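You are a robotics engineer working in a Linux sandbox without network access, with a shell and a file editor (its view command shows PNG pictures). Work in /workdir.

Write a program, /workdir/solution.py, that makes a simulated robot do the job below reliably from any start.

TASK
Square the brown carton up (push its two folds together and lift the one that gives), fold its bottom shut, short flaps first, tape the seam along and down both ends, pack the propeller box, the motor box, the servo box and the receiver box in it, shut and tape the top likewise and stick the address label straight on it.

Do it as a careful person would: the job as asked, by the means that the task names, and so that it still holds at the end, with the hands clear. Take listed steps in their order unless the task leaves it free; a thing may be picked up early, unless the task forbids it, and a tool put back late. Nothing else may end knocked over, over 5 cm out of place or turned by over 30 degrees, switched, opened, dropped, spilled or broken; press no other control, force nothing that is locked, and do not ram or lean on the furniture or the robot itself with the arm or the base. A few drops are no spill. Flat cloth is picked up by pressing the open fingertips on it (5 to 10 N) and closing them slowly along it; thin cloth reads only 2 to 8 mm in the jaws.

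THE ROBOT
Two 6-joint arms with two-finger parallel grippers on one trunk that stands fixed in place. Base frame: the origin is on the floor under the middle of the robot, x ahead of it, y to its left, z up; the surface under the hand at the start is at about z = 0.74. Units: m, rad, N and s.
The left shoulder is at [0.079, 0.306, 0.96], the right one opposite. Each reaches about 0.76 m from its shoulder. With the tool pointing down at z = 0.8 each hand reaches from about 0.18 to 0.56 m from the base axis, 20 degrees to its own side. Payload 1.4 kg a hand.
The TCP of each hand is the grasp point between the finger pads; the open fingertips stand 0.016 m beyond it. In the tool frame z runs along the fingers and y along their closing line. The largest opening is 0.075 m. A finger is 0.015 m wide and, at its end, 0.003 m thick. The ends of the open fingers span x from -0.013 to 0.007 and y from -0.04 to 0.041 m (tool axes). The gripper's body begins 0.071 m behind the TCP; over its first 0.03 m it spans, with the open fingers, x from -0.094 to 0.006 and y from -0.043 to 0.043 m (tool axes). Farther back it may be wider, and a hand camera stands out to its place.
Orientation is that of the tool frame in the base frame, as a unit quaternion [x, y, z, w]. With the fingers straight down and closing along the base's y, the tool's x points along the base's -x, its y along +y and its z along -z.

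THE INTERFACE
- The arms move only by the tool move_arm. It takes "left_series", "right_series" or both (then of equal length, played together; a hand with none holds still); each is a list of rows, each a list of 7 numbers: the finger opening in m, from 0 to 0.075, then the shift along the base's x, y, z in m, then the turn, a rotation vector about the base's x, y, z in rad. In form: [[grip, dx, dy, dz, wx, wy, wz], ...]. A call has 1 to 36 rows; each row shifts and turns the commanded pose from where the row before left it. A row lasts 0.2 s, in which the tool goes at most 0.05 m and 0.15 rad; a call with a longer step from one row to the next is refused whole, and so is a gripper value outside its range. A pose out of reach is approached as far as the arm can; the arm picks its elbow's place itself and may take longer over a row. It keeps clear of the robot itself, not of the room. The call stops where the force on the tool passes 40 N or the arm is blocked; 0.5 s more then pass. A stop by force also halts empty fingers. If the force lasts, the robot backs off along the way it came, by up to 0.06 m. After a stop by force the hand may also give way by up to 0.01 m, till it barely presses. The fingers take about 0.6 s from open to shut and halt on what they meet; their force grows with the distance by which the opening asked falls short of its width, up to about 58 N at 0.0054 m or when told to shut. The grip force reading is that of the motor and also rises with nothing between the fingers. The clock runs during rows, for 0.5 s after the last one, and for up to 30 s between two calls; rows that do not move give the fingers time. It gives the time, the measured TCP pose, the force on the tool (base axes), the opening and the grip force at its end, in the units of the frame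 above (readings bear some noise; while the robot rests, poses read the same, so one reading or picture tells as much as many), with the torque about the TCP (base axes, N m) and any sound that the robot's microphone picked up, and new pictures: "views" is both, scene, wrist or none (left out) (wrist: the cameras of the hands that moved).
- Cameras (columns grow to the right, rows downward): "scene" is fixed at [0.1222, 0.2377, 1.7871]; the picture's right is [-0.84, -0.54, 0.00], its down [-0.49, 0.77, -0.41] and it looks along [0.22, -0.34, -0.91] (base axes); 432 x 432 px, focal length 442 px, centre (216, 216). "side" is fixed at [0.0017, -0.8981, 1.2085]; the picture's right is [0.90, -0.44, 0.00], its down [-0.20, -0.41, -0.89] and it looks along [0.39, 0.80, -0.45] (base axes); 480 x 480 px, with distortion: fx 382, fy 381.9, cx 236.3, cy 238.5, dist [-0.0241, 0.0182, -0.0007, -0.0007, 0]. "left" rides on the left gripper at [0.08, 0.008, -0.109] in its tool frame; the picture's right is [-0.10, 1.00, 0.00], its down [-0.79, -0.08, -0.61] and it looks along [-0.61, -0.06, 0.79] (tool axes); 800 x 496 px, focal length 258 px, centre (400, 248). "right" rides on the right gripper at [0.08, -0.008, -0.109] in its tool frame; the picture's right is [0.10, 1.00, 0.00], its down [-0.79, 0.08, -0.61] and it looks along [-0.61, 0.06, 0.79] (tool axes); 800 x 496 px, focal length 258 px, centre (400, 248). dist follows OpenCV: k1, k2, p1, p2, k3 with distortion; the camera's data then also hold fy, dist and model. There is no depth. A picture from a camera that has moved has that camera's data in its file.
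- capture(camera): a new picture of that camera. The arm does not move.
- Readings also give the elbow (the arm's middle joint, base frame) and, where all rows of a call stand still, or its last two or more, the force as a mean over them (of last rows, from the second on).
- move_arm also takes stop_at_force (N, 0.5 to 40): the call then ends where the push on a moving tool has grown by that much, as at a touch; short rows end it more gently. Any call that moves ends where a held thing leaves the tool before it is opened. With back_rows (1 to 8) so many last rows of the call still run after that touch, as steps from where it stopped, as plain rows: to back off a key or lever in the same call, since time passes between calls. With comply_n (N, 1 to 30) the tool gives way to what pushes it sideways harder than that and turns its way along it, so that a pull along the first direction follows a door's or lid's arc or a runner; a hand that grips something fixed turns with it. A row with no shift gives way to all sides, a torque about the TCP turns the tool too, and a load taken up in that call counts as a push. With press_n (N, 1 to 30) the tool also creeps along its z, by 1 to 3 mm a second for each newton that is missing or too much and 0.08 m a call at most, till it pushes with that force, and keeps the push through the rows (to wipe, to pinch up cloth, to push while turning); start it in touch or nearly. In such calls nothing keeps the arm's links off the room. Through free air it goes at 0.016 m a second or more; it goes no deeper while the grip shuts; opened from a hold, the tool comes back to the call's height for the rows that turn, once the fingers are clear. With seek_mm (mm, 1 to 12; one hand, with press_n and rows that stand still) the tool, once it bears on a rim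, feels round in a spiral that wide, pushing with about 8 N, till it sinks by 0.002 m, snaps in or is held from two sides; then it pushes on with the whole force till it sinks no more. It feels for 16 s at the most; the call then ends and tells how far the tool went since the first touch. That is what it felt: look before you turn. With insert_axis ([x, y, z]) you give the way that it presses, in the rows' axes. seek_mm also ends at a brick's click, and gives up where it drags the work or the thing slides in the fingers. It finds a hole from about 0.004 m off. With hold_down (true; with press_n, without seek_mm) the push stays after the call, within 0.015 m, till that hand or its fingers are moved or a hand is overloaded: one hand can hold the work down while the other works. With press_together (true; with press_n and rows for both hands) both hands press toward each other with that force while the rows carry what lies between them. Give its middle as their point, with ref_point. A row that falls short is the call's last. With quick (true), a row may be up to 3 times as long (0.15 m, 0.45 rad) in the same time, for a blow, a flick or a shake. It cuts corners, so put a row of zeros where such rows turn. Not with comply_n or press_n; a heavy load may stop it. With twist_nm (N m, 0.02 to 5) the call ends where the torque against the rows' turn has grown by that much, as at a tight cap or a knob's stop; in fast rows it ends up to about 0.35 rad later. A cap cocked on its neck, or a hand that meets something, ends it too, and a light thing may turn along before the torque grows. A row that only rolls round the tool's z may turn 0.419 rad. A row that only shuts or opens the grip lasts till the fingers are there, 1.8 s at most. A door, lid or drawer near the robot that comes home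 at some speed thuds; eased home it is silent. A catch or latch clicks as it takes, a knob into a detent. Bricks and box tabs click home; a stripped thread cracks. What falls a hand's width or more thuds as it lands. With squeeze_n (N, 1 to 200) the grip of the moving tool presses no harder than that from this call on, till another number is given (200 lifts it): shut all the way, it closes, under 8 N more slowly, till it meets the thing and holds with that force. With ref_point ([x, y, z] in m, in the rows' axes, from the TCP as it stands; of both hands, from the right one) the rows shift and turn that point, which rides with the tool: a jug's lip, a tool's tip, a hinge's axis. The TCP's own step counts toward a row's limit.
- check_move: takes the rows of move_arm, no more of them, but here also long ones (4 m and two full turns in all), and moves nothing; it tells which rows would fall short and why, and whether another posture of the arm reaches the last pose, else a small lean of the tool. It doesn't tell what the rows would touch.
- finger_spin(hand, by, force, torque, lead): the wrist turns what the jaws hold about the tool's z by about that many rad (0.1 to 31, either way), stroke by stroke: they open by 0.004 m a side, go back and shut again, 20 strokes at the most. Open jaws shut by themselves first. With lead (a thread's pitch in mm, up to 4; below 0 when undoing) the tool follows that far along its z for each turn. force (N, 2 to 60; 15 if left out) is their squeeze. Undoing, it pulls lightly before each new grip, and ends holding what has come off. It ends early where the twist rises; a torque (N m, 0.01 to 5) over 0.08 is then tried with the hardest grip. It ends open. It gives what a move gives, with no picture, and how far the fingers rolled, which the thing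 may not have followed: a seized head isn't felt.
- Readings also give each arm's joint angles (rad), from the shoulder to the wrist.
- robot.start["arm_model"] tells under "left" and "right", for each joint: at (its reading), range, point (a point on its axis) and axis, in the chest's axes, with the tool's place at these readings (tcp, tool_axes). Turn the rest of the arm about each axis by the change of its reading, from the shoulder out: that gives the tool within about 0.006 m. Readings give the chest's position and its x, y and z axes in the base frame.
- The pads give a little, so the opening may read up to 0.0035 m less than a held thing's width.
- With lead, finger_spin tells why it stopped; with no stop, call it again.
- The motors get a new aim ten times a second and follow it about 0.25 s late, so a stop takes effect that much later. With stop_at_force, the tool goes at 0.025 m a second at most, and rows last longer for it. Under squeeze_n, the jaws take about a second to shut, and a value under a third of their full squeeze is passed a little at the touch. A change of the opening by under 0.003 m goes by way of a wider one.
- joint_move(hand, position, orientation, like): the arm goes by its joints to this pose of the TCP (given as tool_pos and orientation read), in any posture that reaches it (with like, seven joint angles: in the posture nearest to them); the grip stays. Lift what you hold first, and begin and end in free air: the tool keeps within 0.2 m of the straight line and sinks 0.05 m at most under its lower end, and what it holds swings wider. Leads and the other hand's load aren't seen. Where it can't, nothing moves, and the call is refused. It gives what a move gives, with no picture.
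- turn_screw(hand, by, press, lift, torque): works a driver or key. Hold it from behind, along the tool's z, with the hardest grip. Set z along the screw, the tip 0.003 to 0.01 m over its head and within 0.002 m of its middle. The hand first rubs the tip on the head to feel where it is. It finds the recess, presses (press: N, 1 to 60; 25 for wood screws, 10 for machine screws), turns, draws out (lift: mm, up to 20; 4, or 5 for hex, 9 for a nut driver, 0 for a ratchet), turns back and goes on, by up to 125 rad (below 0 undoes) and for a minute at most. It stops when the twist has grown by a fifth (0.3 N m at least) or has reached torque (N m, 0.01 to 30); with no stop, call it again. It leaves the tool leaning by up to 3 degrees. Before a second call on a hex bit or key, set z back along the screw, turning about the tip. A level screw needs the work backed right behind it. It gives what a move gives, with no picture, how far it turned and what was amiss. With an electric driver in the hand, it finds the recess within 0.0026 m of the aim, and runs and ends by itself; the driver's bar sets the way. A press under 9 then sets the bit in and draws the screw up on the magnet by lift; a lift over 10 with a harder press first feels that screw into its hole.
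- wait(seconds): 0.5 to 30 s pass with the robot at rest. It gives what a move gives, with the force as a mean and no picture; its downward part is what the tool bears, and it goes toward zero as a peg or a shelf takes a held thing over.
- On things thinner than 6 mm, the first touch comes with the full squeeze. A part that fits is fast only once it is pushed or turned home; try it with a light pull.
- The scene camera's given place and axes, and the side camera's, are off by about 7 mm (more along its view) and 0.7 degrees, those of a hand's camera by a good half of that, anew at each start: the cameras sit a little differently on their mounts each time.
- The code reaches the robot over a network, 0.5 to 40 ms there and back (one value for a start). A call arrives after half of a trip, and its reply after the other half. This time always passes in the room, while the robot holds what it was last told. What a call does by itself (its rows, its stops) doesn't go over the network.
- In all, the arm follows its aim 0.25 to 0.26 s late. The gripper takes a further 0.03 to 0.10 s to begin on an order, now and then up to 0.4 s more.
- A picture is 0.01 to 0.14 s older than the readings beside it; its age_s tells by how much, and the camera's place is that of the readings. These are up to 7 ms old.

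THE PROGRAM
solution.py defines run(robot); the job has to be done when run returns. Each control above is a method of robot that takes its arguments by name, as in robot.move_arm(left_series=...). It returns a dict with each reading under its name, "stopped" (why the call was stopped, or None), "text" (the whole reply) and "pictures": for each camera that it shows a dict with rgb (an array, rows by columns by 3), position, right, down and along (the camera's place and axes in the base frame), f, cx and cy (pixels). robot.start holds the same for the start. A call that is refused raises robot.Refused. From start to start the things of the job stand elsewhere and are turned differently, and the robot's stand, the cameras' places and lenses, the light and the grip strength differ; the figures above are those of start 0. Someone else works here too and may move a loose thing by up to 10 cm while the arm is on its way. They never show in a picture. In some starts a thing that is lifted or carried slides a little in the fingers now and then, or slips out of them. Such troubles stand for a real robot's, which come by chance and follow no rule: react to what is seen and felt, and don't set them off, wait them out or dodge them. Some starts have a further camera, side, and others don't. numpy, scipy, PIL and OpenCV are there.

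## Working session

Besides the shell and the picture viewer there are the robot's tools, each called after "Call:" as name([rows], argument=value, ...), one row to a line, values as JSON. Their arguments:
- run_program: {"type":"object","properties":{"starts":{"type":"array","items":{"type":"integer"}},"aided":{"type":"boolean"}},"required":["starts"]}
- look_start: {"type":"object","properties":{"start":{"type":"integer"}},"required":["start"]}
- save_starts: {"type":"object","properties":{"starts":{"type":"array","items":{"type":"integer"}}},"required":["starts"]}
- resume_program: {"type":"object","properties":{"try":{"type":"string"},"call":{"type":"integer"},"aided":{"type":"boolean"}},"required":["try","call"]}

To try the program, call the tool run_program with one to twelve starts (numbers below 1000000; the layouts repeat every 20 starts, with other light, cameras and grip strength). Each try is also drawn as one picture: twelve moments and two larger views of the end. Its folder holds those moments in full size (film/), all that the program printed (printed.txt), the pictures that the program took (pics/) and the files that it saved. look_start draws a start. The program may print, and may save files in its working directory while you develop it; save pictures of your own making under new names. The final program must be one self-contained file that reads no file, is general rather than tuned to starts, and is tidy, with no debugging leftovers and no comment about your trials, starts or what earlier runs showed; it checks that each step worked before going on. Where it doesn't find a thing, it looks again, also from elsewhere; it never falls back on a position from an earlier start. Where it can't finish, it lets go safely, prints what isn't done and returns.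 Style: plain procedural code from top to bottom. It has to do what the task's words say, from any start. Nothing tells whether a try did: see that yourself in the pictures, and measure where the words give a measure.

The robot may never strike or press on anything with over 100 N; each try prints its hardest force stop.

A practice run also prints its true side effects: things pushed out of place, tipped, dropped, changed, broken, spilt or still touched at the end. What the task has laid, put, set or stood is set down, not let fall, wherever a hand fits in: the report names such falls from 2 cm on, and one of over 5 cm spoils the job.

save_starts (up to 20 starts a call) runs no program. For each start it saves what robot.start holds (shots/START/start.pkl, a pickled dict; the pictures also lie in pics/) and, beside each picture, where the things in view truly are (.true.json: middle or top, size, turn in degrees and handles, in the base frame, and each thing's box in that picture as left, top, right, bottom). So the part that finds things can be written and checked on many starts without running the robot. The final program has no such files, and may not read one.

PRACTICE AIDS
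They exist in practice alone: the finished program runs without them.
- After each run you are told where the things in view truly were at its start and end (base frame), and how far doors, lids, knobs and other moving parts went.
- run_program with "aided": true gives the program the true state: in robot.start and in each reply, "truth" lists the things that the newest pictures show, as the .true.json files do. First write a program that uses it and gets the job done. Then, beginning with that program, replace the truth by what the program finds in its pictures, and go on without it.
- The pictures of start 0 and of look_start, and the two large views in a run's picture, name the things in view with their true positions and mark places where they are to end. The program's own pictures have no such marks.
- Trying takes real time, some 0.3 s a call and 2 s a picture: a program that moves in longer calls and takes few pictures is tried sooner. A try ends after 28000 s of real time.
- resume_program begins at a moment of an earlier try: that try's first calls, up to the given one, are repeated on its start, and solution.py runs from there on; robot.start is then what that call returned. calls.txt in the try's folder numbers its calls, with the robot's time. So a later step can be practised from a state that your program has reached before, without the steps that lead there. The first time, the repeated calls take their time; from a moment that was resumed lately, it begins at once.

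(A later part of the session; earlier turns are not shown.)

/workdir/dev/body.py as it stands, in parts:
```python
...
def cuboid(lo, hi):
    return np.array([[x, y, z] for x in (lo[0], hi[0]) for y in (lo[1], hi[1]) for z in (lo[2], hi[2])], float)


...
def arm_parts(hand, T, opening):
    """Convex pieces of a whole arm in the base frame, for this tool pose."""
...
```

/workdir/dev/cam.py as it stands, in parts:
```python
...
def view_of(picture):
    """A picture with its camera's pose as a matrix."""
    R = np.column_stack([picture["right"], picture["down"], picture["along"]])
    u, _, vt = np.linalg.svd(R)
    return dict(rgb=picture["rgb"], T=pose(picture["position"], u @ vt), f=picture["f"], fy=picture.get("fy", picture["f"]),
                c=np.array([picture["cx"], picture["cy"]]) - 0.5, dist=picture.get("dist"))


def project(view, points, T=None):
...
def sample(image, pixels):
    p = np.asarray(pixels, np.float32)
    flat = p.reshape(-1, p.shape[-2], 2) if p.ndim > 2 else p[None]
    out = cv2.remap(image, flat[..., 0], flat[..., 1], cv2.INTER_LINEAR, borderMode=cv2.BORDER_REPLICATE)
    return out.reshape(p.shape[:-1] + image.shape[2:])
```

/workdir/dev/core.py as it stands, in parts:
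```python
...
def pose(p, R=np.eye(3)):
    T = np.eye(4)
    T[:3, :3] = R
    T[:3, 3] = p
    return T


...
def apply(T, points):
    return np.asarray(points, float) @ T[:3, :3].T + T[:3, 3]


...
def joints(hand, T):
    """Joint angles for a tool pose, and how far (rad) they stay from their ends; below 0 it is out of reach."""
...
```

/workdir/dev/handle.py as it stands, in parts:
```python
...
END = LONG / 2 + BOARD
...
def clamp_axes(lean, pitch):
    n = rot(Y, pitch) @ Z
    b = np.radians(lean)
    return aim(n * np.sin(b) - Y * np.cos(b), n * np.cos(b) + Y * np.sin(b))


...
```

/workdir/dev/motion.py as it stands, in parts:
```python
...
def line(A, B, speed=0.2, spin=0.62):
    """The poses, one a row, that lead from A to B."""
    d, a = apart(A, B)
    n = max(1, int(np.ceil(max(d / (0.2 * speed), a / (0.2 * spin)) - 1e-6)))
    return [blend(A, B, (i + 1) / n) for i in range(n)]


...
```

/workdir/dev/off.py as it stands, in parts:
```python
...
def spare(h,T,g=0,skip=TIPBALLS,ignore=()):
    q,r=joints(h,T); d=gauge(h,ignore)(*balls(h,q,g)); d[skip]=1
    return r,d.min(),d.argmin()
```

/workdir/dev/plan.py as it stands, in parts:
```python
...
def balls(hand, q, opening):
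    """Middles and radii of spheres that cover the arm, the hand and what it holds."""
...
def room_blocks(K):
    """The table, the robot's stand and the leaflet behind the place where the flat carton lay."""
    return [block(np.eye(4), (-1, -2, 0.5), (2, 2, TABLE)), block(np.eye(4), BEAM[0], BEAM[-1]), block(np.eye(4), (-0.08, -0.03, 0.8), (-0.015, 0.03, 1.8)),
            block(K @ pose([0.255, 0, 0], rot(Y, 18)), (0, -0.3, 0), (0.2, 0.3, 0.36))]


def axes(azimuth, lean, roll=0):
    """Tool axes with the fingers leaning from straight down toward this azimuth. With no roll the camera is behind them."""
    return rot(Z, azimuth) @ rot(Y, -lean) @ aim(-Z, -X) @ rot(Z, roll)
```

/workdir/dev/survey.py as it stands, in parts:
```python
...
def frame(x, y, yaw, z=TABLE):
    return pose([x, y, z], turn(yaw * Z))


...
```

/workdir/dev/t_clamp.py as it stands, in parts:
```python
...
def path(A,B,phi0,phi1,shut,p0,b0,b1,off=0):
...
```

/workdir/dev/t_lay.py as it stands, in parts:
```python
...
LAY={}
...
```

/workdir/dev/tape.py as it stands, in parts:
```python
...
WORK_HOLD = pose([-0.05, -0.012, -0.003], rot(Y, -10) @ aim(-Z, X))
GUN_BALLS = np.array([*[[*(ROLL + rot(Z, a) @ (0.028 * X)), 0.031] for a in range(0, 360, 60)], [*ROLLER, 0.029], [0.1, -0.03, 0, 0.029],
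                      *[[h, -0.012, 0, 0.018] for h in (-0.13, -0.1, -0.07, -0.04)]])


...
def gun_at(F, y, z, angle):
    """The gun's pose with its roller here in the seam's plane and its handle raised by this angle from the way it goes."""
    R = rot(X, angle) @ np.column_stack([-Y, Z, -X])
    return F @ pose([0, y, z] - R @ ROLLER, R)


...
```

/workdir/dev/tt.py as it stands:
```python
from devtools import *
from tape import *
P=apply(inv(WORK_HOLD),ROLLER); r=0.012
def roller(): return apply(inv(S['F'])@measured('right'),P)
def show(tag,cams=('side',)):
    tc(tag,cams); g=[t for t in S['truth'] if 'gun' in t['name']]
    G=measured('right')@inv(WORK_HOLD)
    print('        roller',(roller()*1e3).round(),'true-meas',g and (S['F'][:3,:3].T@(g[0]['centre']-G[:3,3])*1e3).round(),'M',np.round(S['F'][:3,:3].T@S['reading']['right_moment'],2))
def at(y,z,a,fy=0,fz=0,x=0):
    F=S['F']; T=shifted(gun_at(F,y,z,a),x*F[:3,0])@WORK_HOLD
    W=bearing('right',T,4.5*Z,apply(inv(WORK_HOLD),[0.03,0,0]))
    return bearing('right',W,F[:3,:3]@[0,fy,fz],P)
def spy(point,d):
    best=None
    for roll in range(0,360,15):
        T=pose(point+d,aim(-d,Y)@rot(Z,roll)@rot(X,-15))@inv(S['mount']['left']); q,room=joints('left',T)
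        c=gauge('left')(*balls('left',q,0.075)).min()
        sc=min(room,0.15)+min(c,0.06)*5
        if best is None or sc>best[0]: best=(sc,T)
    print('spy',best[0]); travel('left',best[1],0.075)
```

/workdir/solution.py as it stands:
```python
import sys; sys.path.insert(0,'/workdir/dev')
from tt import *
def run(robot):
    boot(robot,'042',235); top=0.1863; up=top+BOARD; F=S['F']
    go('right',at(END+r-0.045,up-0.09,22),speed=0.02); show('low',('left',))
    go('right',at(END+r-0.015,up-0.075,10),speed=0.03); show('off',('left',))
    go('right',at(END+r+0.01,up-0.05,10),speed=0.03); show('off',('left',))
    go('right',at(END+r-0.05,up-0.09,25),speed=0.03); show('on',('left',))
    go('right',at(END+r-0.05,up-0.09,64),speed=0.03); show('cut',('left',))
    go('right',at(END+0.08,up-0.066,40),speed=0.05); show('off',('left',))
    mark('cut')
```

View /workdir/tmp/m.png

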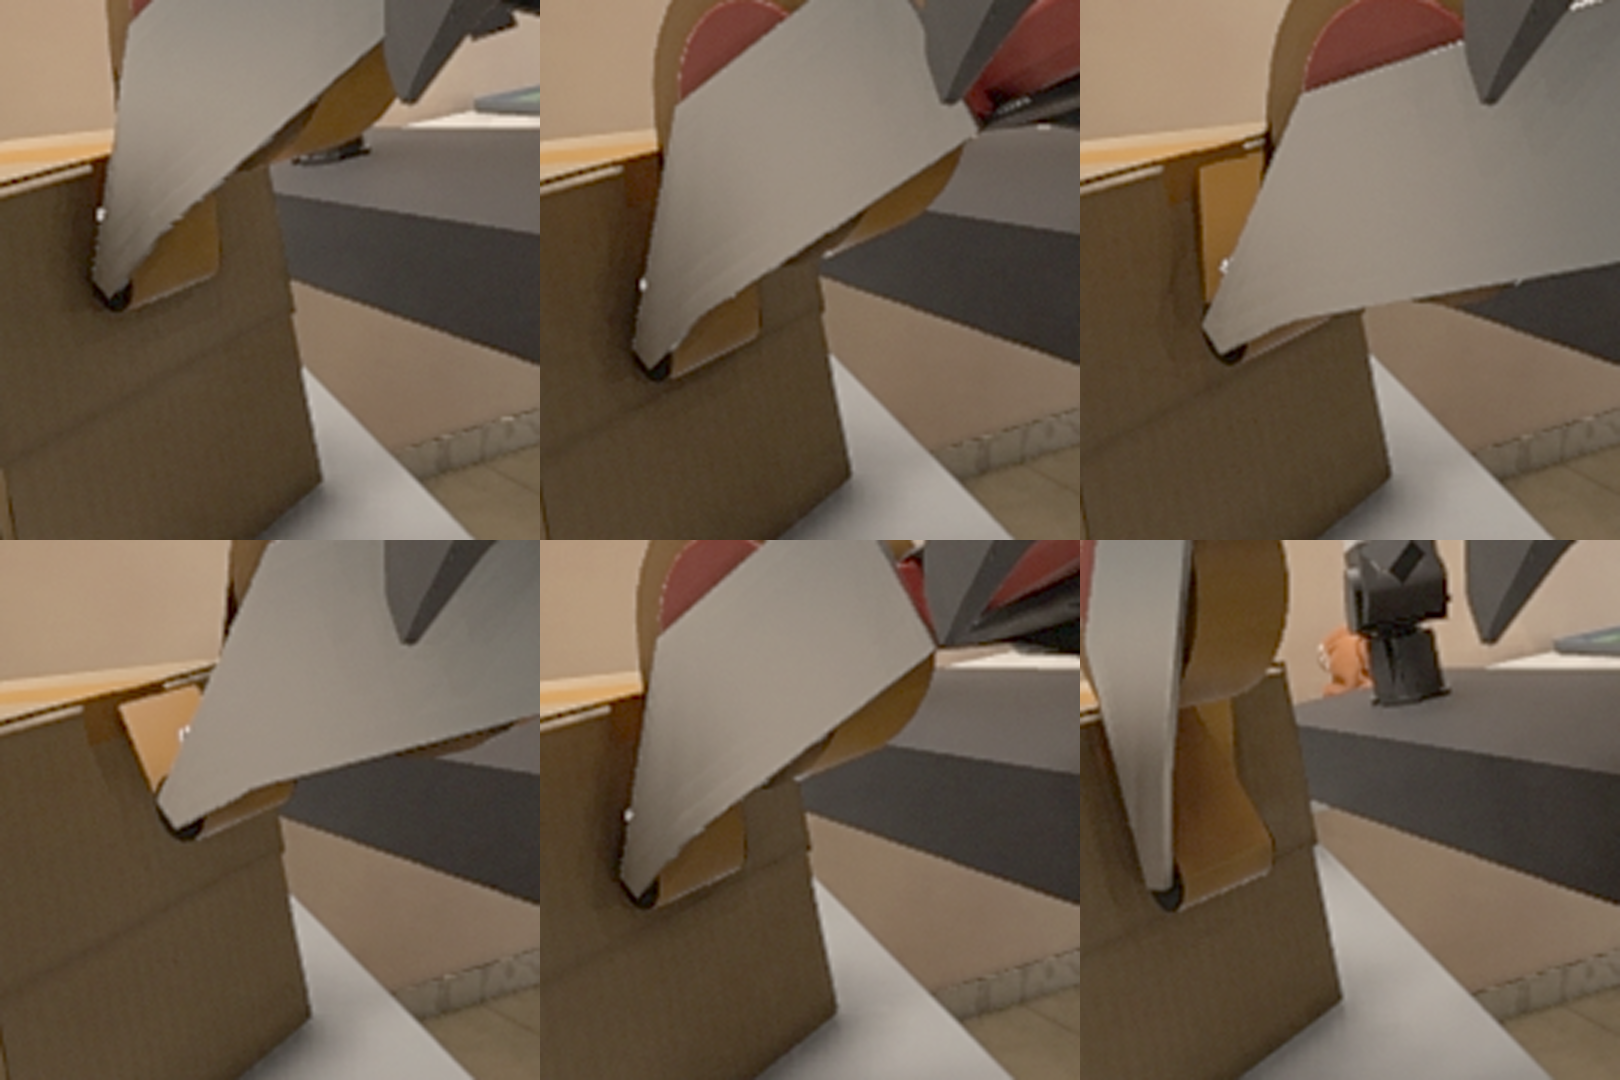

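```bash
cd /workdir; cat dev/off.py; python3 - <<'E'
import re
s=open('dev/tape.py').read()
s=s.replace("[0.1, -0.03, 0, 0.029],\n","[0.1, -0.03, 0, 0.029],\n                      [0.07, -0.03, 0, 0.029], [-0.005, -0.025, -0.015, 0.022], [-0.005, 0.003, -0.015, 0.022],\n")
open('dev/tape.py','w').write(s)
E
cat > dev/t_hold.py <<'E'
import sys; sys.path.insert(0,'/workdir/dev')
from tape import *
np.set_printoptions(precision=3,suppress=True)
S['load']={'left':np.zeros((0,4)),'right':np.c_[apply(inv(WORK_HOLD),GUN_BALLS[:,:3]),GUN_BALLS[:,3]]}
rng=np.random.default_rng(0); r=0.012
spots=[frame(x,y,np.radians(18)) for x,y in ((0.358,-0.134),(0.41,-0.2),(0.35,-0.11),(0.41,-0.11),(0.36,-0.2))]
for top,a0,a1 in ((0.1863,15,15),(0.1863,25,25),(0.1863,35,35),(0.1045,25,35)):
    up=top+BOARD
    stroke=[(0.09,up+r,a0),(END,up+r,a0),(END+r,up-0.02,(a0+a1)/2),(END+r,up-0.06,a1)]
    R=[]
    for F in spots:
        qs=[joints('right',gun_at(F,*s)@WORK_HOLD) for s in stroke]
        bs=[balls('right',q,0.022) for q,_ in qs]
        R.append((np.vstack([b[0] for b in bs]),np.concatenate([b[1] for b in bs]),min(m for _,m in qs)))
    print(top,a0,'right room',[round(x[2],2) for x in R])
    def score(p,which):
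        out=[]
        for k in which:
            F,(c,rad,_)=spots[k],R[k]
            T=F@tip([p[0],p[1],up+0.004],axes(*p[2:])); q,room=joints('left',T)
            P,rr=balls('left',q,0.0)
            d=(np.linalg.norm(P[:,None]-c,axis=2)-rad-rr[:,None]).min()
            low=(P[24:,2]-rr[24:]).min()-TABLE-up
            out.append(min(d,room*0.2,low))
        return out
    lo,hi=np.array([0,-0.08,-180,0,-120]),np.array([0.07,0.09,60,55,120])
    for which in ([0],[1],range(5)):
        pool=[rng.uniform(lo,hi) for _ in range(400)]; best=max(pool,key=lambda p:min(score(p,which))); b=min(score(best,which))
        for i in range(600):
            p=np.clip(best+rng.normal(0,rng.uniform(0.01,0.15),5)*(hi-lo),lo,hi); s=min(score(p,which))
            if s>b: best,b=p,s
        print('   ',list(which),best,np.array(score(best,range(5))))
E
time python3 dev/t_hold.py
```

```text
from handle import *
import itertools
np.set_printoptions(precision=3,suppress=True,linewidth=200)
S.update(error={h:np.zeros(9) for h in HANDS},sent={h:parking(h) for h in HANDS},load={h:np.zeros((0,4)) for h in HANDS},reading={h+'_finger_gap':0 for h in HANDS},world={'room':room_blocks(frame(0.6,0,0))})
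TIPBALLS=[0,1,12,13]
def spare(h,T,g=0,skip=TIPBALLS,ignore=()):
    q,r=joints(h,T); d=gauge(h,ignore)(*balls(h,q,g)); d[skip]=1
    return r,d.min(),d.argmin()
0.1863 15 right room [np.float64(0.19), np.float64(0.32), np.float64(0.17), np.float64(0.29), np.float64(0.21)]
    [0] [   0.054    0.015  -95.816   51.029 -120.   ] [-0.    -0.001 -0.019 -0.031  0.   ]
    [1] [   0.067    0.053  -80.11    30.399 -119.174] [-0.001  0.016 -0.018 -0.031  0.016]
    [0, 1, 2, 3, 4] [   0.062    0.084  -69.684   31.319 -120.   ] [-0.01  -0.01  -0.011 -0.011 -0.01 ]
0.1863 25 right room [np.float64(0.22), np.float64(0.37), np.float64(0.2), np.float64(0.32), np.float64(0.24)]
    [0] [   0.066    0.09  -116.402   49.613  -40.551] [ 0.012 -0.022  0.    -0.016  0.012]
    [1] [   0.07     0.086 -114.697   49.569   17.179] [-0.002 -0.003 -0.006 -0.019 -0.002]
    [0, 1, 2, 3, 4] [   0.07     0.078  -62.73    28.475 -120.   ] [-0.012 -0.012 -0.012 -0.012 -0.012]
0.1863 35 right room [np.float64(0.27), np.float64(0.42), np.float64(0.25), np.float64(0.37), np.float64(0.3)]
    [0] [  0.003   0.032 -77.808  27.631 -54.417] [-0.023 -0.051 -0.022 -0.042 -0.048]
    [1] [   0.004    0.072 -107.724   51.096  -31.839] [-0.032 -0.032 -0.032 -0.037 -0.032]
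    [0, 1, 2, 3, 4] [  0.041   0.09  -93.64   41.513 -36.896] [-0.024 -0.025 -0.024 -0.025 -0.024]
0.1045 25 right room [np.float64(0.23), np.float64(0.38), np.float64(0.21), np.float64(0.33), np.float64(0.26)]
    [0] [   0.064    0.083 -120.919   45.213  -39.9  ] [ 0.022  0.005  0.005 -0.013  0.023]
    [1] [   0.054    0.031 -101.99    42.339   -2.012] [ 0.005  0.016 -0.004 -0.027  0.016]
    [0, 1, 2, 3, 4] [  0.008   0.036 -56.435  44.68   11.679] [-0.007 -0.007 -0.007 -0.007 -0.007]
real	1m44.445s
user	1m25.907s
sys	0m17.392s
```

```bash
cd /workdir; cat dev/t_lay.py | head -30; python3 dev/t_lay.py | cut -c1-220
```

```text
import json,glob,pickle,numpy as np
from survey import *
LAY={}
for n in range(20):
    th={}
    for f in glob.glob(f'/workdir/shots/{n}/pics/*.true.json'):
        for t in json.load(open(f))['things']: th[t['name']]=t
    c=th['brown carton']; yaw=np.radians(c['yaw']+90); o=apply(frame(*c['centre'][:2],yaw),[0,-0.085,0]); K=frame(*o[:2],yaw)
    LAY[n]=(K,th)
if __name__=='__main__':
  for n,(K,th) in LAY.items():
    yaw=np.degrees(np.arctan2(K[1,0],K[0,0]))
    s=f'{n:2d} K {K[0,3]:.3f} {K[1,3]:.3f} {yaw:4.0f} |'
    for k in('motor box','servo box','receiver box','propeller box','address label','red tape gun'):
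        if k in th:
            p=apply(inv(K),th[k]['centre']); s+=f" {k[:3]} {p[0]*1e3:4.0f} {p[1]*1e3:4.0f} {(th[k]['yaw']-yaw+180)%360-180:4.0f}|"
        else: s+=' '+k[:3]+' '*15+'|'
    print(s)
 0 K 0.332 -0.271  -13 | mot -136  246  -55| ser  -67  402  -78| rec   26  300  172| pro  200    1  -92| add  123  351  -90| red               |
 1 K 0.332 -0.071  -13 | mot -136  408  -83| ser   -4  259  -16| rec  -13  348  -67| pro  200    1  -92| add  123  351  -90| red   36 -341   10|
 2 K 0.382 -0.121  -13 | mot -143  276   95| ser  -15  395  -53| rec   19  287  128| pro  200    1  -92| add  123  351  -90| red               |
 3 K 0.439 -0.170  -19 | mot -168  284  107| ser -105  392 -159| rec  -51  270   58| pro  192   19  -86| add  129  326  -62| red               |
 4 K 0.297 -0.222   -8 | mot  -28  279  -97| ser   49  276  -95| rec  -17  412  -83| pro  210   86 -104| add  207  338 -108| red               |
 5 K 0.336 -0.197   -1 | mot  -10  260 -107| ser   57  441   -5| rec   74  321  102| pro  192  -15 -104| add  209  377 -119| red               |
 6 K 0.453 -0.179   -9 | mot  -49  308   21| ser -135  433  -89| rec  -29  419  158| pro  178   -8  -96| add  140  333  -83| red    1 -275  -16|
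 7 K 0.332 -0.171  -13 | mot   26  271   77| ser -142  377   26| rec    9  421   69| pro  200    1  -92| add  123  351  -90| red               |
 8 K 0.338 -0.140   -9 | mot  -25  288   12| ser  -86  400  -54| rec   25  383   97| pro  189 -119   84| add  158  322  -62| red               |
 9 K 0.332 -0.221  -13 | mot -110  364  -79| ser   -3  405  177| rec   15  315  -22| pro  200    1  -92| add  123  351  -90| red               |
10 K 0.396 -0.180  -18 | mot -123  270   26| ser -115  412  147| rec   -5  311  140| pro  183   23  -87| add  125  372 -112| red   46 -285    2|
11 K 0.308 -0.128  -17 | mot -163  276  -91| ser -106  366   84| rec  -45  273  101| pro  172   14  -88| add   95  393 -104| red               |
12 K 0.458 -0.183  -12 | mot -154  236  104| ser -132  420 -102| rec  -49  270 -157| pro  172    4  -93| add   95  319  -68| red               |
13 K 0.341 -0.180  -18 | mot  -81  309   88| ser   48  295   87| rec -109  411  145| pro  202  -25  -87| add  134  418  -95| red               |
14 K 0.363 -0.288   -5 | mot  -57  278  -84| ser -109  408   63| rec   46  365  -47| pro  166  -13 -100| add  207  286  -94| red               |
15 K 0.363 -0.050   -3 | mot  172  372 -171| ser   67  332  -96| rec  -59  291  159| pro  213  -82 -103| add  269  294  -92| red  -28 -297   -4|
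16 K 0.257 -0.232   -3 | mot    6  299  -79| ser   88  335 -104| rec   -6  403  -15| pro  192  -58 -104| add  245  339 -104| red               |
17 K 0.382 -0.221  -13 | mot    3  427 -123| ser -146  424   93| rec  -53  279    7| pro  200    1  -92| add  123  351  -90| red               |
18 K 0.317 -0.201    5 | mot  -19  275  127| ser  138  407 -104| rec   89  280  -23| pro  197   46  -89| add  244  292 -135| red   -4 -276   -2|
19 K 0.382 -0.221  -13 | mot -113  251 -131| ser -148  403 -115| rec   17  426   99| pro  200    1  -92| add  123  351  -90| red               |
```

```bash
cd /workdir; cat > dev/t_hold.py <<'E'
import os; os.environ['OMP_NUM_THREADS']='1'; os.environ['OPENBLAS_NUM_THREADS']='1'
import sys; sys.path.insert(0,'/workdir/dev')
from tape import *
from multiprocessing import Pool
np.set_printoptions(precision=3,suppress=True,linewidth=200)
S['load']={'left':np.zeros((0,4)),'right':np.c_[apply(inv(WORK_HOLD),GUN_BALLS[:,:3]),GUN_BALLS[:,3]]}
r=0.012
def job(a):
    x,y,psi,top=a; F=frame(x,y,np.radians(psi)); up=top+BOARD; rng=np.random.default_rng(0)
    a0=25 if top>0.15 else 32
    stroke=[(0.09,up+r,a0),(END,up+r,a0),(END+r,up-0.06,a0)]
    qs=[joints('right',gun_at(F,*s)@WORK_HOLD) for s in stroke]
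    bs=[balls('right',q,0.022) for q,_ in qs]; c,rad=np.vstack([b[0] for b in bs]),np.concatenate([b[1] for b in bs])
    first=min(joints('right',gun_at(F,*s)@WORK_HOLD)[1] for s in [(-END-0.04,up-0.06,115),(-END-r,up,105),(-0.1,up+r,80),(0,up+r,70)])
    def score(p):
        T=F@tip([p[0],p[1],up+0.004],axes(*p[2:])); q,room=joints('left',T)
        if room<-0.05: return room
        P,rr=balls('left',q,0.0)
        return min((np.linalg.norm(P[:,None]-c,axis=2)-rad-rr[:,None]).min(),room*0.3,(P[24:,2]-rr[24:]).min()-TABLE-up+0.01)
    lo,hi=np.array([0.02,-0.04,-180,0,-120]),np.array([0.06,0.07,-60,55,120])
    out=[]
    for best in sorted([rng.uniform(lo,hi) for _ in range(300)],key=score)[-3:]:
        b=score(best)
        for i in range(250):
            p=np.clip(best+rng.normal(0,rng.uniform(0.01,0.1),5)*(hi-lo),lo,hi); s=score(p)
            if s>b: best,b=p,s
        out.append((b,best))
    b,best=max(out,key=lambda o:o[0])
    flaps=[min(joints(h,f(h,F,top,t))[1] for t in ts) for f,ts in ((short_pose,(0,45,90,150)),(long_pose,(0,45,90))) for h in HANDS]
    return f"{a} hold {b:.3f} {best} gun {first:.2f} {min(m for _,m in qs):.2f} flaps {np.array(flaps).round(2)}"
if __name__=='__main__':
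    jobs=[(x,y,psi,top) for top in (0.1863,0.1045) for x,y in ((0.35,-0.2),(0.35,-0.14),(0.39,-0.17)) for psi in (18,26,34,42)]
    with Pool(2) as p:
        for l in p.imap(job,jobs): print(l)
E
time python3 dev/t_hold.py
```

```text
(0.35, -0.2, 18, 0.1863) hold 0.012 [   0.055    0.07  -116.142   51.361  -34.186] gun 0.39 0.22 flaps [0.71 0.41 0.53 0.55]
(0.35, -0.2, 26, 0.1863) hold 0.023 [   0.051    0.044 -115.642   45.381  -24.83 ] gun 0.34 0.26 flaps [0.72 0.25 0.65 0.58]
(0.35, -0.2, 34, 0.1863) hold 0.040 [   0.056   -0.015  -99.636   35.647 -120.   ] gun 0.28 0.29 flaps [0.7  0.07 0.79 0.58]
(0.35, -0.2, 42, 0.1863) hold 0.054 [   0.033   -0.026 -110.135   27.544 -120.   ] gun 0.23 0.32 flaps [ 0.66 -0.12  0.93  0.47]
(0.35, -0.14, 18, 0.1863) hold 0.014 [   0.049    0.065 -115.869   49.715  -30.563] gun 0.52 0.21 flaps [0.76 0.55 0.45 0.6 ]
(0.35, -0.14, 26, 0.1863) hold 0.023 [   0.058    0.068 -118.074   44.933  -30.308] gun 0.46 0.26 flaps [0.73 0.47 0.55 0.61]
(0.35, -0.14, 34, 0.1863) hold 0.030 [   0.052    0.042 -126.393   47.502  -45.204] gun 0.40 0.31 flaps [0.74 0.34 0.68 0.64]
(0.35, -0.14, 42, 0.1863) hold 0.054 [   0.06     0.021 -152.588   44.151  -66.499] gun 0.34 0.36 flaps [0.8  0.14 0.83 0.67]
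(0.39, -0.17, 18, 0.1863) hold 0.004 [   0.06     0.07  -105.454   51.675  -20.338] gun 0.52 0.30 flaps [0.71 0.49 0.47 0.67]
(0.39, -0.17, 26, 0.1863) hold 0.018 [   0.051    0.06  -115.788   47.343  -29.107] gun 0.45 0.36 flaps [0.73 0.37 0.57 0.7 ]
(0.39, -0.17, 34, 0.1863) hold 0.035 [   0.06     0.05  -135.352   55.     -66.383] gun 0.38 0.42 flaps [0.72 0.18 0.69 0.73]
(0.39, -0.17, 42, 0.1863) hold 0.048 [   0.054    0.018 -136.622   40.58   -49.253] gun 0.32 0.47 flaps [ 0.7  -0.08  0.84  0.65]
(0.35, -0.2, 18, 0.1045) hold 0.023 [   0.06     0.053 -114.12    45.644  -28.208] gun 0.39 0.25 flaps [0.72 0.58 0.53 0.3 ]
(0.35, -0.2, 26, 0.1045) hold 0.038 [   0.06     0.042 -130.716   45.25   -47.681] gun 0.34 0.30 flaps [0.7  0.55 0.65 0.33]
(0.35, -0.2, 34, 0.1045) hold 0.050 [   0.058   -0.017  -98.917   26.469 -120.   ] gun 0.28 0.34 flaps [0.73 0.37 0.79 0.38]
(0.35, -0.2, 42, 0.1045) hold 0.066 [   0.06    -0.039  -91.931   22.883 -104.46 ] gun 0.23 0.25 flaps [0.81 0.17 0.85 0.45]
(0.35, -0.14, 18, 0.1045) hold 0.021 [   0.056    0.04  -115.591   46.389  -25.339] gun 0.44 0.24 flaps [0.54 0.6  0.45 0.37]
(0.35, -0.14, 26, 0.1045) hold 0.029 [   0.051    0.018 -112.811   41.505  -18.082] gun 0.46 0.30 flaps [0.51 0.58 0.55 0.37]
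(0.35, -0.14, 34, 0.1045) hold 0.040 [   0.053    0.022 -124.229   39.29   -26.238] gun 0.40 0.35 flaps [0.52 0.58 0.68 0.4 ]
(0.35, -0.14, 42, 0.1045) hold 0.059 [   0.059    0.005 -144.901   41.058  -59.709] gun 0.34 0.40 flaps [0.58 0.44 0.72 0.44]
(0.39, -0.17, 18, 0.1045) hold 0.018 [   0.059    0.07  -115.529   46.516  -26.286] gun 0.51 0.34 flaps [0.73 0.59 0.47 0.45]
(0.39, -0.17, 26, 0.1045) hold 0.027 [   0.055    0.036 -120.071   45.1    -34.1  ] gun 0.45 0.40 flaps [0.69 0.58 0.57 0.48]
(0.39, -0.17, 34, 0.1045) hold 0.041 [   0.056    0.018 -120.771   38.83   -24.319] gun 0.38 0.40 flaps [0.69 0.47 0.69 0.48]
(0.39, -0.17, 42, 0.1045) hold 0.057 [   0.06     0.01  -138.886   37.144  -44.893] gun 0.32 0.28 flaps [0.74 0.23 0.84 0.52]
real	0m31.657s
user	0m58.877s
sys	0m0.242s
```

```bash
cd /workdir; cat runs/031_start2/solution.py | tail -22; tail -16 runs/032_start2/solution.py; grep -A4 "^gun" runs/033_start2/log.txt; cat dev/t_clamp.py
```

```text
    handle.dbg=lambda tag: tc(tag)
    tumble(C,np.array([0.37,-0.14,np.radians(18)]),False)
    C=tc('up'); F=frame(*C[:2,3],heading(C)); top=0.1863
    S['world']['carton']=carton_blocks(F,top); mark('up'); robot.quiet=False
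    if abs(thing('brown carton left wall')['now']-90)>6: return
    def arc(f,seq,push,speed=0.07):
        ok=go_both(*[[f(h,F,top,t,0,push*min(1,t/30)) for t in seq] for h in HANDS],speed=speed); return ok
    G={h:short_pose(h,F,top,0,0.02) for h in HANDS}
    for h in HANDS: travel(h,G[h],0)
    settle(G); tc('ready')
    arc(short_pose,(0,15,30),3); tc(30)
    if thing('brown carton left bottom flap')['now']<12: return
    arc(short_pose,(50,70,90,110,130,150),3); tc(150,('scene','side')); robot.wait(seconds=20); tc('held')
    arc(short_pose,(125,100,75,50),0,0.1); C=tc('released',('side','scene')); mark('short')
    F=frame(*C[:2,3],heading(C)); S['world']['carton']=carton_blocks(F,top,0,0,80,80)
    G={h:long_pose(h,F,top,0,0.015) for h in HANDS}
    for h in HANDS[::-1]: travel(h,G[h],0)
    settle(G); tc('ready',('side','scene')); mark('long ready')
    for seq in ((0,10,20),(35,),(50,),(70,),(90,),(105,),(120,)):
        arc(long_pose,seq,4,0.05); tc(seq,('side','scene'))
        if max(np.linalg.norm(force(h)) for h in HANDS)>17: break
    mark('long')
def run(robot):
    boot(robot,'031',130); robot=S['robot']; top=0.1863
    C=tc(); F=frame(*C[:2,3],heading(C)); S['world']['carton']=carton_blocks(F,top,0,0,90,90)
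    def arc(f,seq,push,speed=0.07):
        ok=go_both(*[[f(h,F,top,t,0,push*min(1,t/30)) for t in seq] for h in HANDS],speed=speed); return ok
    G={h:long_pose(h,F,top,0,0.015) for h in HANDS}
    for h in HANDS[::-1]: travel(h,G[h],0)
    settle(G); tc('ready',('side','scene'))
    for seq in ((0,10,20),(35,50),(70,),(90,)):
        arc(long_pose,seq,5,0.05); tc(seq,('side','scene'))
        if max(np.linalg.norm(force(h)) for h in HANDS)>19: break
    robot.wait(seconds=25); tc('held')
    arc(long_pose,(70,50,30),0,0.08); C=tc('released',('side','scene'))
    F=frame(*C[:2,3],heading(C)); S['world']['carton']=carton_blocks(F,top,50,50,90,90)
    travel('left',parking('left')); travel('right',pose([0.3,-0.46,0.93],aim(-Z,-X)),OPEN); tc('parked',('side','scene','right')); print(thing('red tape gun'))
    mark('long')
gun 0.0217 [[-1.      0.0043  0.0021 -0.0744]
 [ 0.0043  0.9999 -0.0132 -0.0133]
 [-0.0022 -0.0132 -0.9999 -0.0035]
 [ 0.      0.      0.      1.    ]]
#167 t=245.2 R e=[-4 -1 -4] a=1.5 F=[ 1  0 -6] g=0.0217 
--
gun 0.0216 [[ 0.9832  0.0004  0.1825 -0.0488]
 [ 0.0033 -0.9999 -0.0156 -0.0145]
 [ 0.1825  0.016  -0.9831 -0.0021]
 [ 0.      0.      0.      1.    ]]
#183 t=264.4 R e=[-5 -6 -8] a=1.9 F=[ 1  0 -7] g=0.0216 
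from survey import *
np.set_printoptions(precision=2,suppress=True,linewidth=200)
def clampR(beta,p):
    b=np.radians(beta); n=rot(Y,p)@Z
    return aim(-Y*np.cos(b)+n*np.sin(b), Y*np.sin(b)+n*np.cos(b))
def height(phi,shut):
    P=cuboid((-0.0885,0,-0.0575 if shut else -0.136),(0.0885,0,0.136))@rot(Y,phi).T
    return -P[:,2].min()
def path(A,B,phi0,phi1,shut,p0,b0,b1,off=0):
    out=[]
    for t,up in [(0,0)]+[(t,0.02) for t in np.linspace(0,1,9)]+[(1,0)]:
        x=np.add(A,np.subtract(B,A)*t); phi=phi0+(phi1-phi0)*t; b=b0+(b1-b0)*t
        z=height(phi,shut)+up
        if 0<t<1: z=max(z,0.18)
        F=frame(x[0],x[1],np.radians(x[2])); c=z*Z+rot(Y,phi)@(off*Z)
        out.append((F@tip(c+(0.1235+0.0085*abs(np.sin(np.radians(b))))*Y,clampR(b,p0+phi-phi0)),F@tip(c-0.1235*Y,rot(X,42)@aim(-Z,-X))))
    return out
spots=[(0.384,-0.152,-13),(0.36,-0.27,-13),(0.34,-0.22,0),(0.42,-0.12,-13),(0.36,-0.07,0),(0.43,-0.18,-19),(0.38,-0.16,15)]

for name,phi0,phi1,shut,off in (('up',90,180,0,0),('over+',180,360,1,0.02),('over-',180,0,1,0.02)):
  print(name)
  for A in spots:
    res=[]
    for p0 in range(-180,180,15):
      for b0,b1 in ((30,30),(-30,30),(-30,-30),(30,-30),(-15,15),(15,15),(-15,-15),(15,-15)):
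        P=path(A,A,phi0,phi1,shut,p0,b0,b1,off)
        if joints('left',P[0][0])[1]<-0.2 or joints('left',P[-1][0])[1]<-0.2: continue
        room=min(joints('left',T)[1] for T,_ in P)
        low=min(np.vstack(arm_parts('left',T,0.06))[:,2].min() for T,_ in P[::10])-TABLE
        res.append((round(float(room),2),p0,b0,b1,round(float(low),3)))
    res.sort(key=lambda r:-r[0]); print('  ',A,res[:4])
```

```bash
cd /workdir; cat > dev/t_tum.py <<'E'
import os; os.environ['OPENBLAS_NUM_THREADS']='1'
from off import *
from handle import clamp_axes
def case(start,spot,phi,shut,lean=33,az=76,rl=58,roll=80):
    start,spot=(np.array([a[0],a[1],np.radians(a[2])]) for a in (start,spot))
    corners = cuboid((-0.0885, -END, -0.0545 if shut else -0.136), (0.0885, END, 0.136))
    grasp=0.01*Z if shut else 0*Z
    def hands(t,lift,pitch):
        F, turned = frame(*(start + t * (spot - start))), rot(Y, phi + 90 * t)
        middle = (lift - (corners @ turned[2]).min()) * Z + turned @ grasp
        return F @ tip(middle + (END + 0.0045) * Y, clamp_axes(lean, pitch + 90 * t)), tip(apply(F, middle - (END + 0.001) * Y), axes(az, rl, roll)), F@pose(middle-turned@grasp,turned)
    pitch = max(range(105, 155, 5), key=lambda p: min(joints("left", hands(t, 0.02, p)[0])[1] for t in (0, 0.3, 0.6, 1)))
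    out=[]
    for t,lift in [(0,0),(0.3,0.025),(0.6,0.025),(1,0.025),(1,0)]:
        L,R,C=hands(t,lift,pitch)
        S['world']={'room':room_blocks(frame(0.6,0,0))}
        a=spare('left',L,0.075,ignore=('right',)); b=spare('right',R,0,ignore=('left',))
        P=apply(inv(C),np.vstack(arm_parts('right',R,0)[1:8:2]+arm_parts('right',R,0)[4:8]))
        cp=apply(inv(C),corners@C[:3,:3].T+C[:3,3])
        out.append((a[0],a[1],b[0],b[1],(-END-P[:,1]).min(),cuboid(*corners[[0,-1]]).__matmul__(C[0,:3]).min()+C[0,3]-0.158))
    return pitch,np.array(out).min(0)
if __name__=='__main__':
  print('pitch, left room, left clear, right room, right clear, right-wall clear, carton-beam')
  for spot in ((0.37,-0.14,18),(0.37,-0.14,33),(0.37,-0.2,33),(0.41,-0.17,33),(0.41,-0.2,33),(0.39,-0.11,33)):
    print(spot,*[case(a,spot,phi,sh) for a,phi,sh in (((0.38,-0.16,-13),90,0),(spot,180,1),(spot,270,1))])
  for az,rl,roll in ((76,58,80),(85,58,80),(90,58,80),(85,65,80),(85,58,60),(85,58,100),(95,50,80)):
    print(az,rl,roll,*[case(s,s,180,1,33,az,rl,roll)[1][2:5] for s in ((0.37,-0.14,33),(0.37,-0.2,33),(0.41,-0.2,33))])
E
cd dev; python3 t_tum.py
```

```text
pitch, left room, left clear, right room, right clear, right-wall clear, carton-beam
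(0.37, -0.14, 18) (125, array([0.473, 0.054, 0.393, 0.051, 0.037, 0.05 ])) (140, array([0.397, 0.058, 0.486, 0.093, 0.037, 0.02 ])) (145, array([0.38 , 0.03 , 0.528, 0.069, 0.037, 0.02 ]))
(0.37, -0.14, 33) (130, array([0.572, 0.023, 0.408, 0.051, 0.005, 0.038])) (145, array([0.503, 0.013, 0.524, 0.093, 0.005, 0.009])) (125, array([ 0.447, -0.002,  0.524,  0.069,  0.005,  0.009]))
(0.37, -0.2, 33) (140, array([0.72 , 0.023, 0.235, 0.051, 0.005, 0.038])) (120, array([0.663, 0.014, 0.238, 0.093, 0.005, 0.009])) (130, array([0.649, 0.007, 0.371, 0.069, 0.005, 0.009]))
(0.41, -0.17, 33) (140, array([0.739, 0.059, 0.308, 0.051, 0.005, 0.062])) (145, array([0.643, 0.053, 0.337, 0.093, 0.005, 0.049])) (135, array([0.653, 0.033, 0.471, 0.069, 0.005, 0.049]))
(0.41, -0.2, 33) (140, array([0.765, 0.059, 0.221, 0.051, 0.005, 0.062])) (135, array([0.777, 0.053, 0.183, 0.093, 0.005, 0.049])) (135, array([0.717, 0.033, 0.318, 0.069, 0.005, 0.049]))
(0.39, -0.11, 33) (140, array([0.601, 0.042, 0.481, 0.051, 0.005, 0.05 ])) (150, array([0.429, 0.033, 0.526, 0.093, 0.005, 0.029])) (150, array([0.399, 0.026, 0.526, 0.069, 0.005, 0.029]))
76 58 80 [0.524 0.093 0.005] [0.238 0.093 0.005] [0.183 0.093 0.005]
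85 58 80 [0.238 0.093 0.027] [-0.033  0.093  0.027] [-0.16   0.093  0.027]
90 58 80 [0.082 0.093 0.037] [-0.176  0.093  0.037] [-0.393  0.087  0.037]
85 65 80 [0.148 0.088 0.032] [-0.164  0.088  0.032] [-0.311  0.086  0.032]
85 58 60 [0.242 0.093 0.028] [-0.029  0.093  0.028] [-0.143  0.093  0.028]
85 58 100 [0.244 0.089 0.014] [-0.026  0.089  0.014] [-0.154  0.089  0.014]
95 50 80 [0.043 0.097 0.031] [-0.169  0.097  0.031] [-0.496  0.081  0.031]
```

```bash
cd /workdir/dev; cat > t_top.py <<'E'
import sys
from t_lay import *
ims=[]
for n in map(int,sys.argv[1:]):
    st=pickle.load(open(f'/workdir/shots/{n}/start.pkl','rb')); v=view_of(st['pictures']['scene']); K=LAY[n][0]
    s=0.0025; xs=np.arange(0.5,-0.25,-s); ys=np.arange(0.55,-0.6,-s)
    P=np.dstack([*np.meshgrid(xs,ys,indexing='ij'),np.zeros((len(xs),len(ys)))])
    im=sample(v['rgb'],project(v,apply(K,P)))[...,::-1].copy()
    px=lambda p:(int((0.55-p[1])/s),int((0.5-p[0])/s))
    for x in (0,0.26): cv2.line(im,px((x,0.55)),px((x,-0.6)),(0,255,255),1)
    for y in (-0.4,-0.2,0,0.2,0.4): cv2.line(im,px((0.5,y)),px((-0.25,y)),(0,255,255),1)
    a,b=apply(inv(K),[[0.158,0.44,0],[0.158,-0.44,0]]); cv2.line(im,px(a),px(b),(255,0,255),2)
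    cv2.putText(im,str(n),(5,20),0,0.7,(255,255,255),2); ims.append(im)
cv2.imwrite('/workdir/tmp/m.png',np.vstack([np.hstack(ims[i:i+4]) for i in range(0,len(ims),4)]))
E
python3 t_top.py 16 4 11 18 0 5 8 13 14 15 12 6
```

```text
(no output)
```

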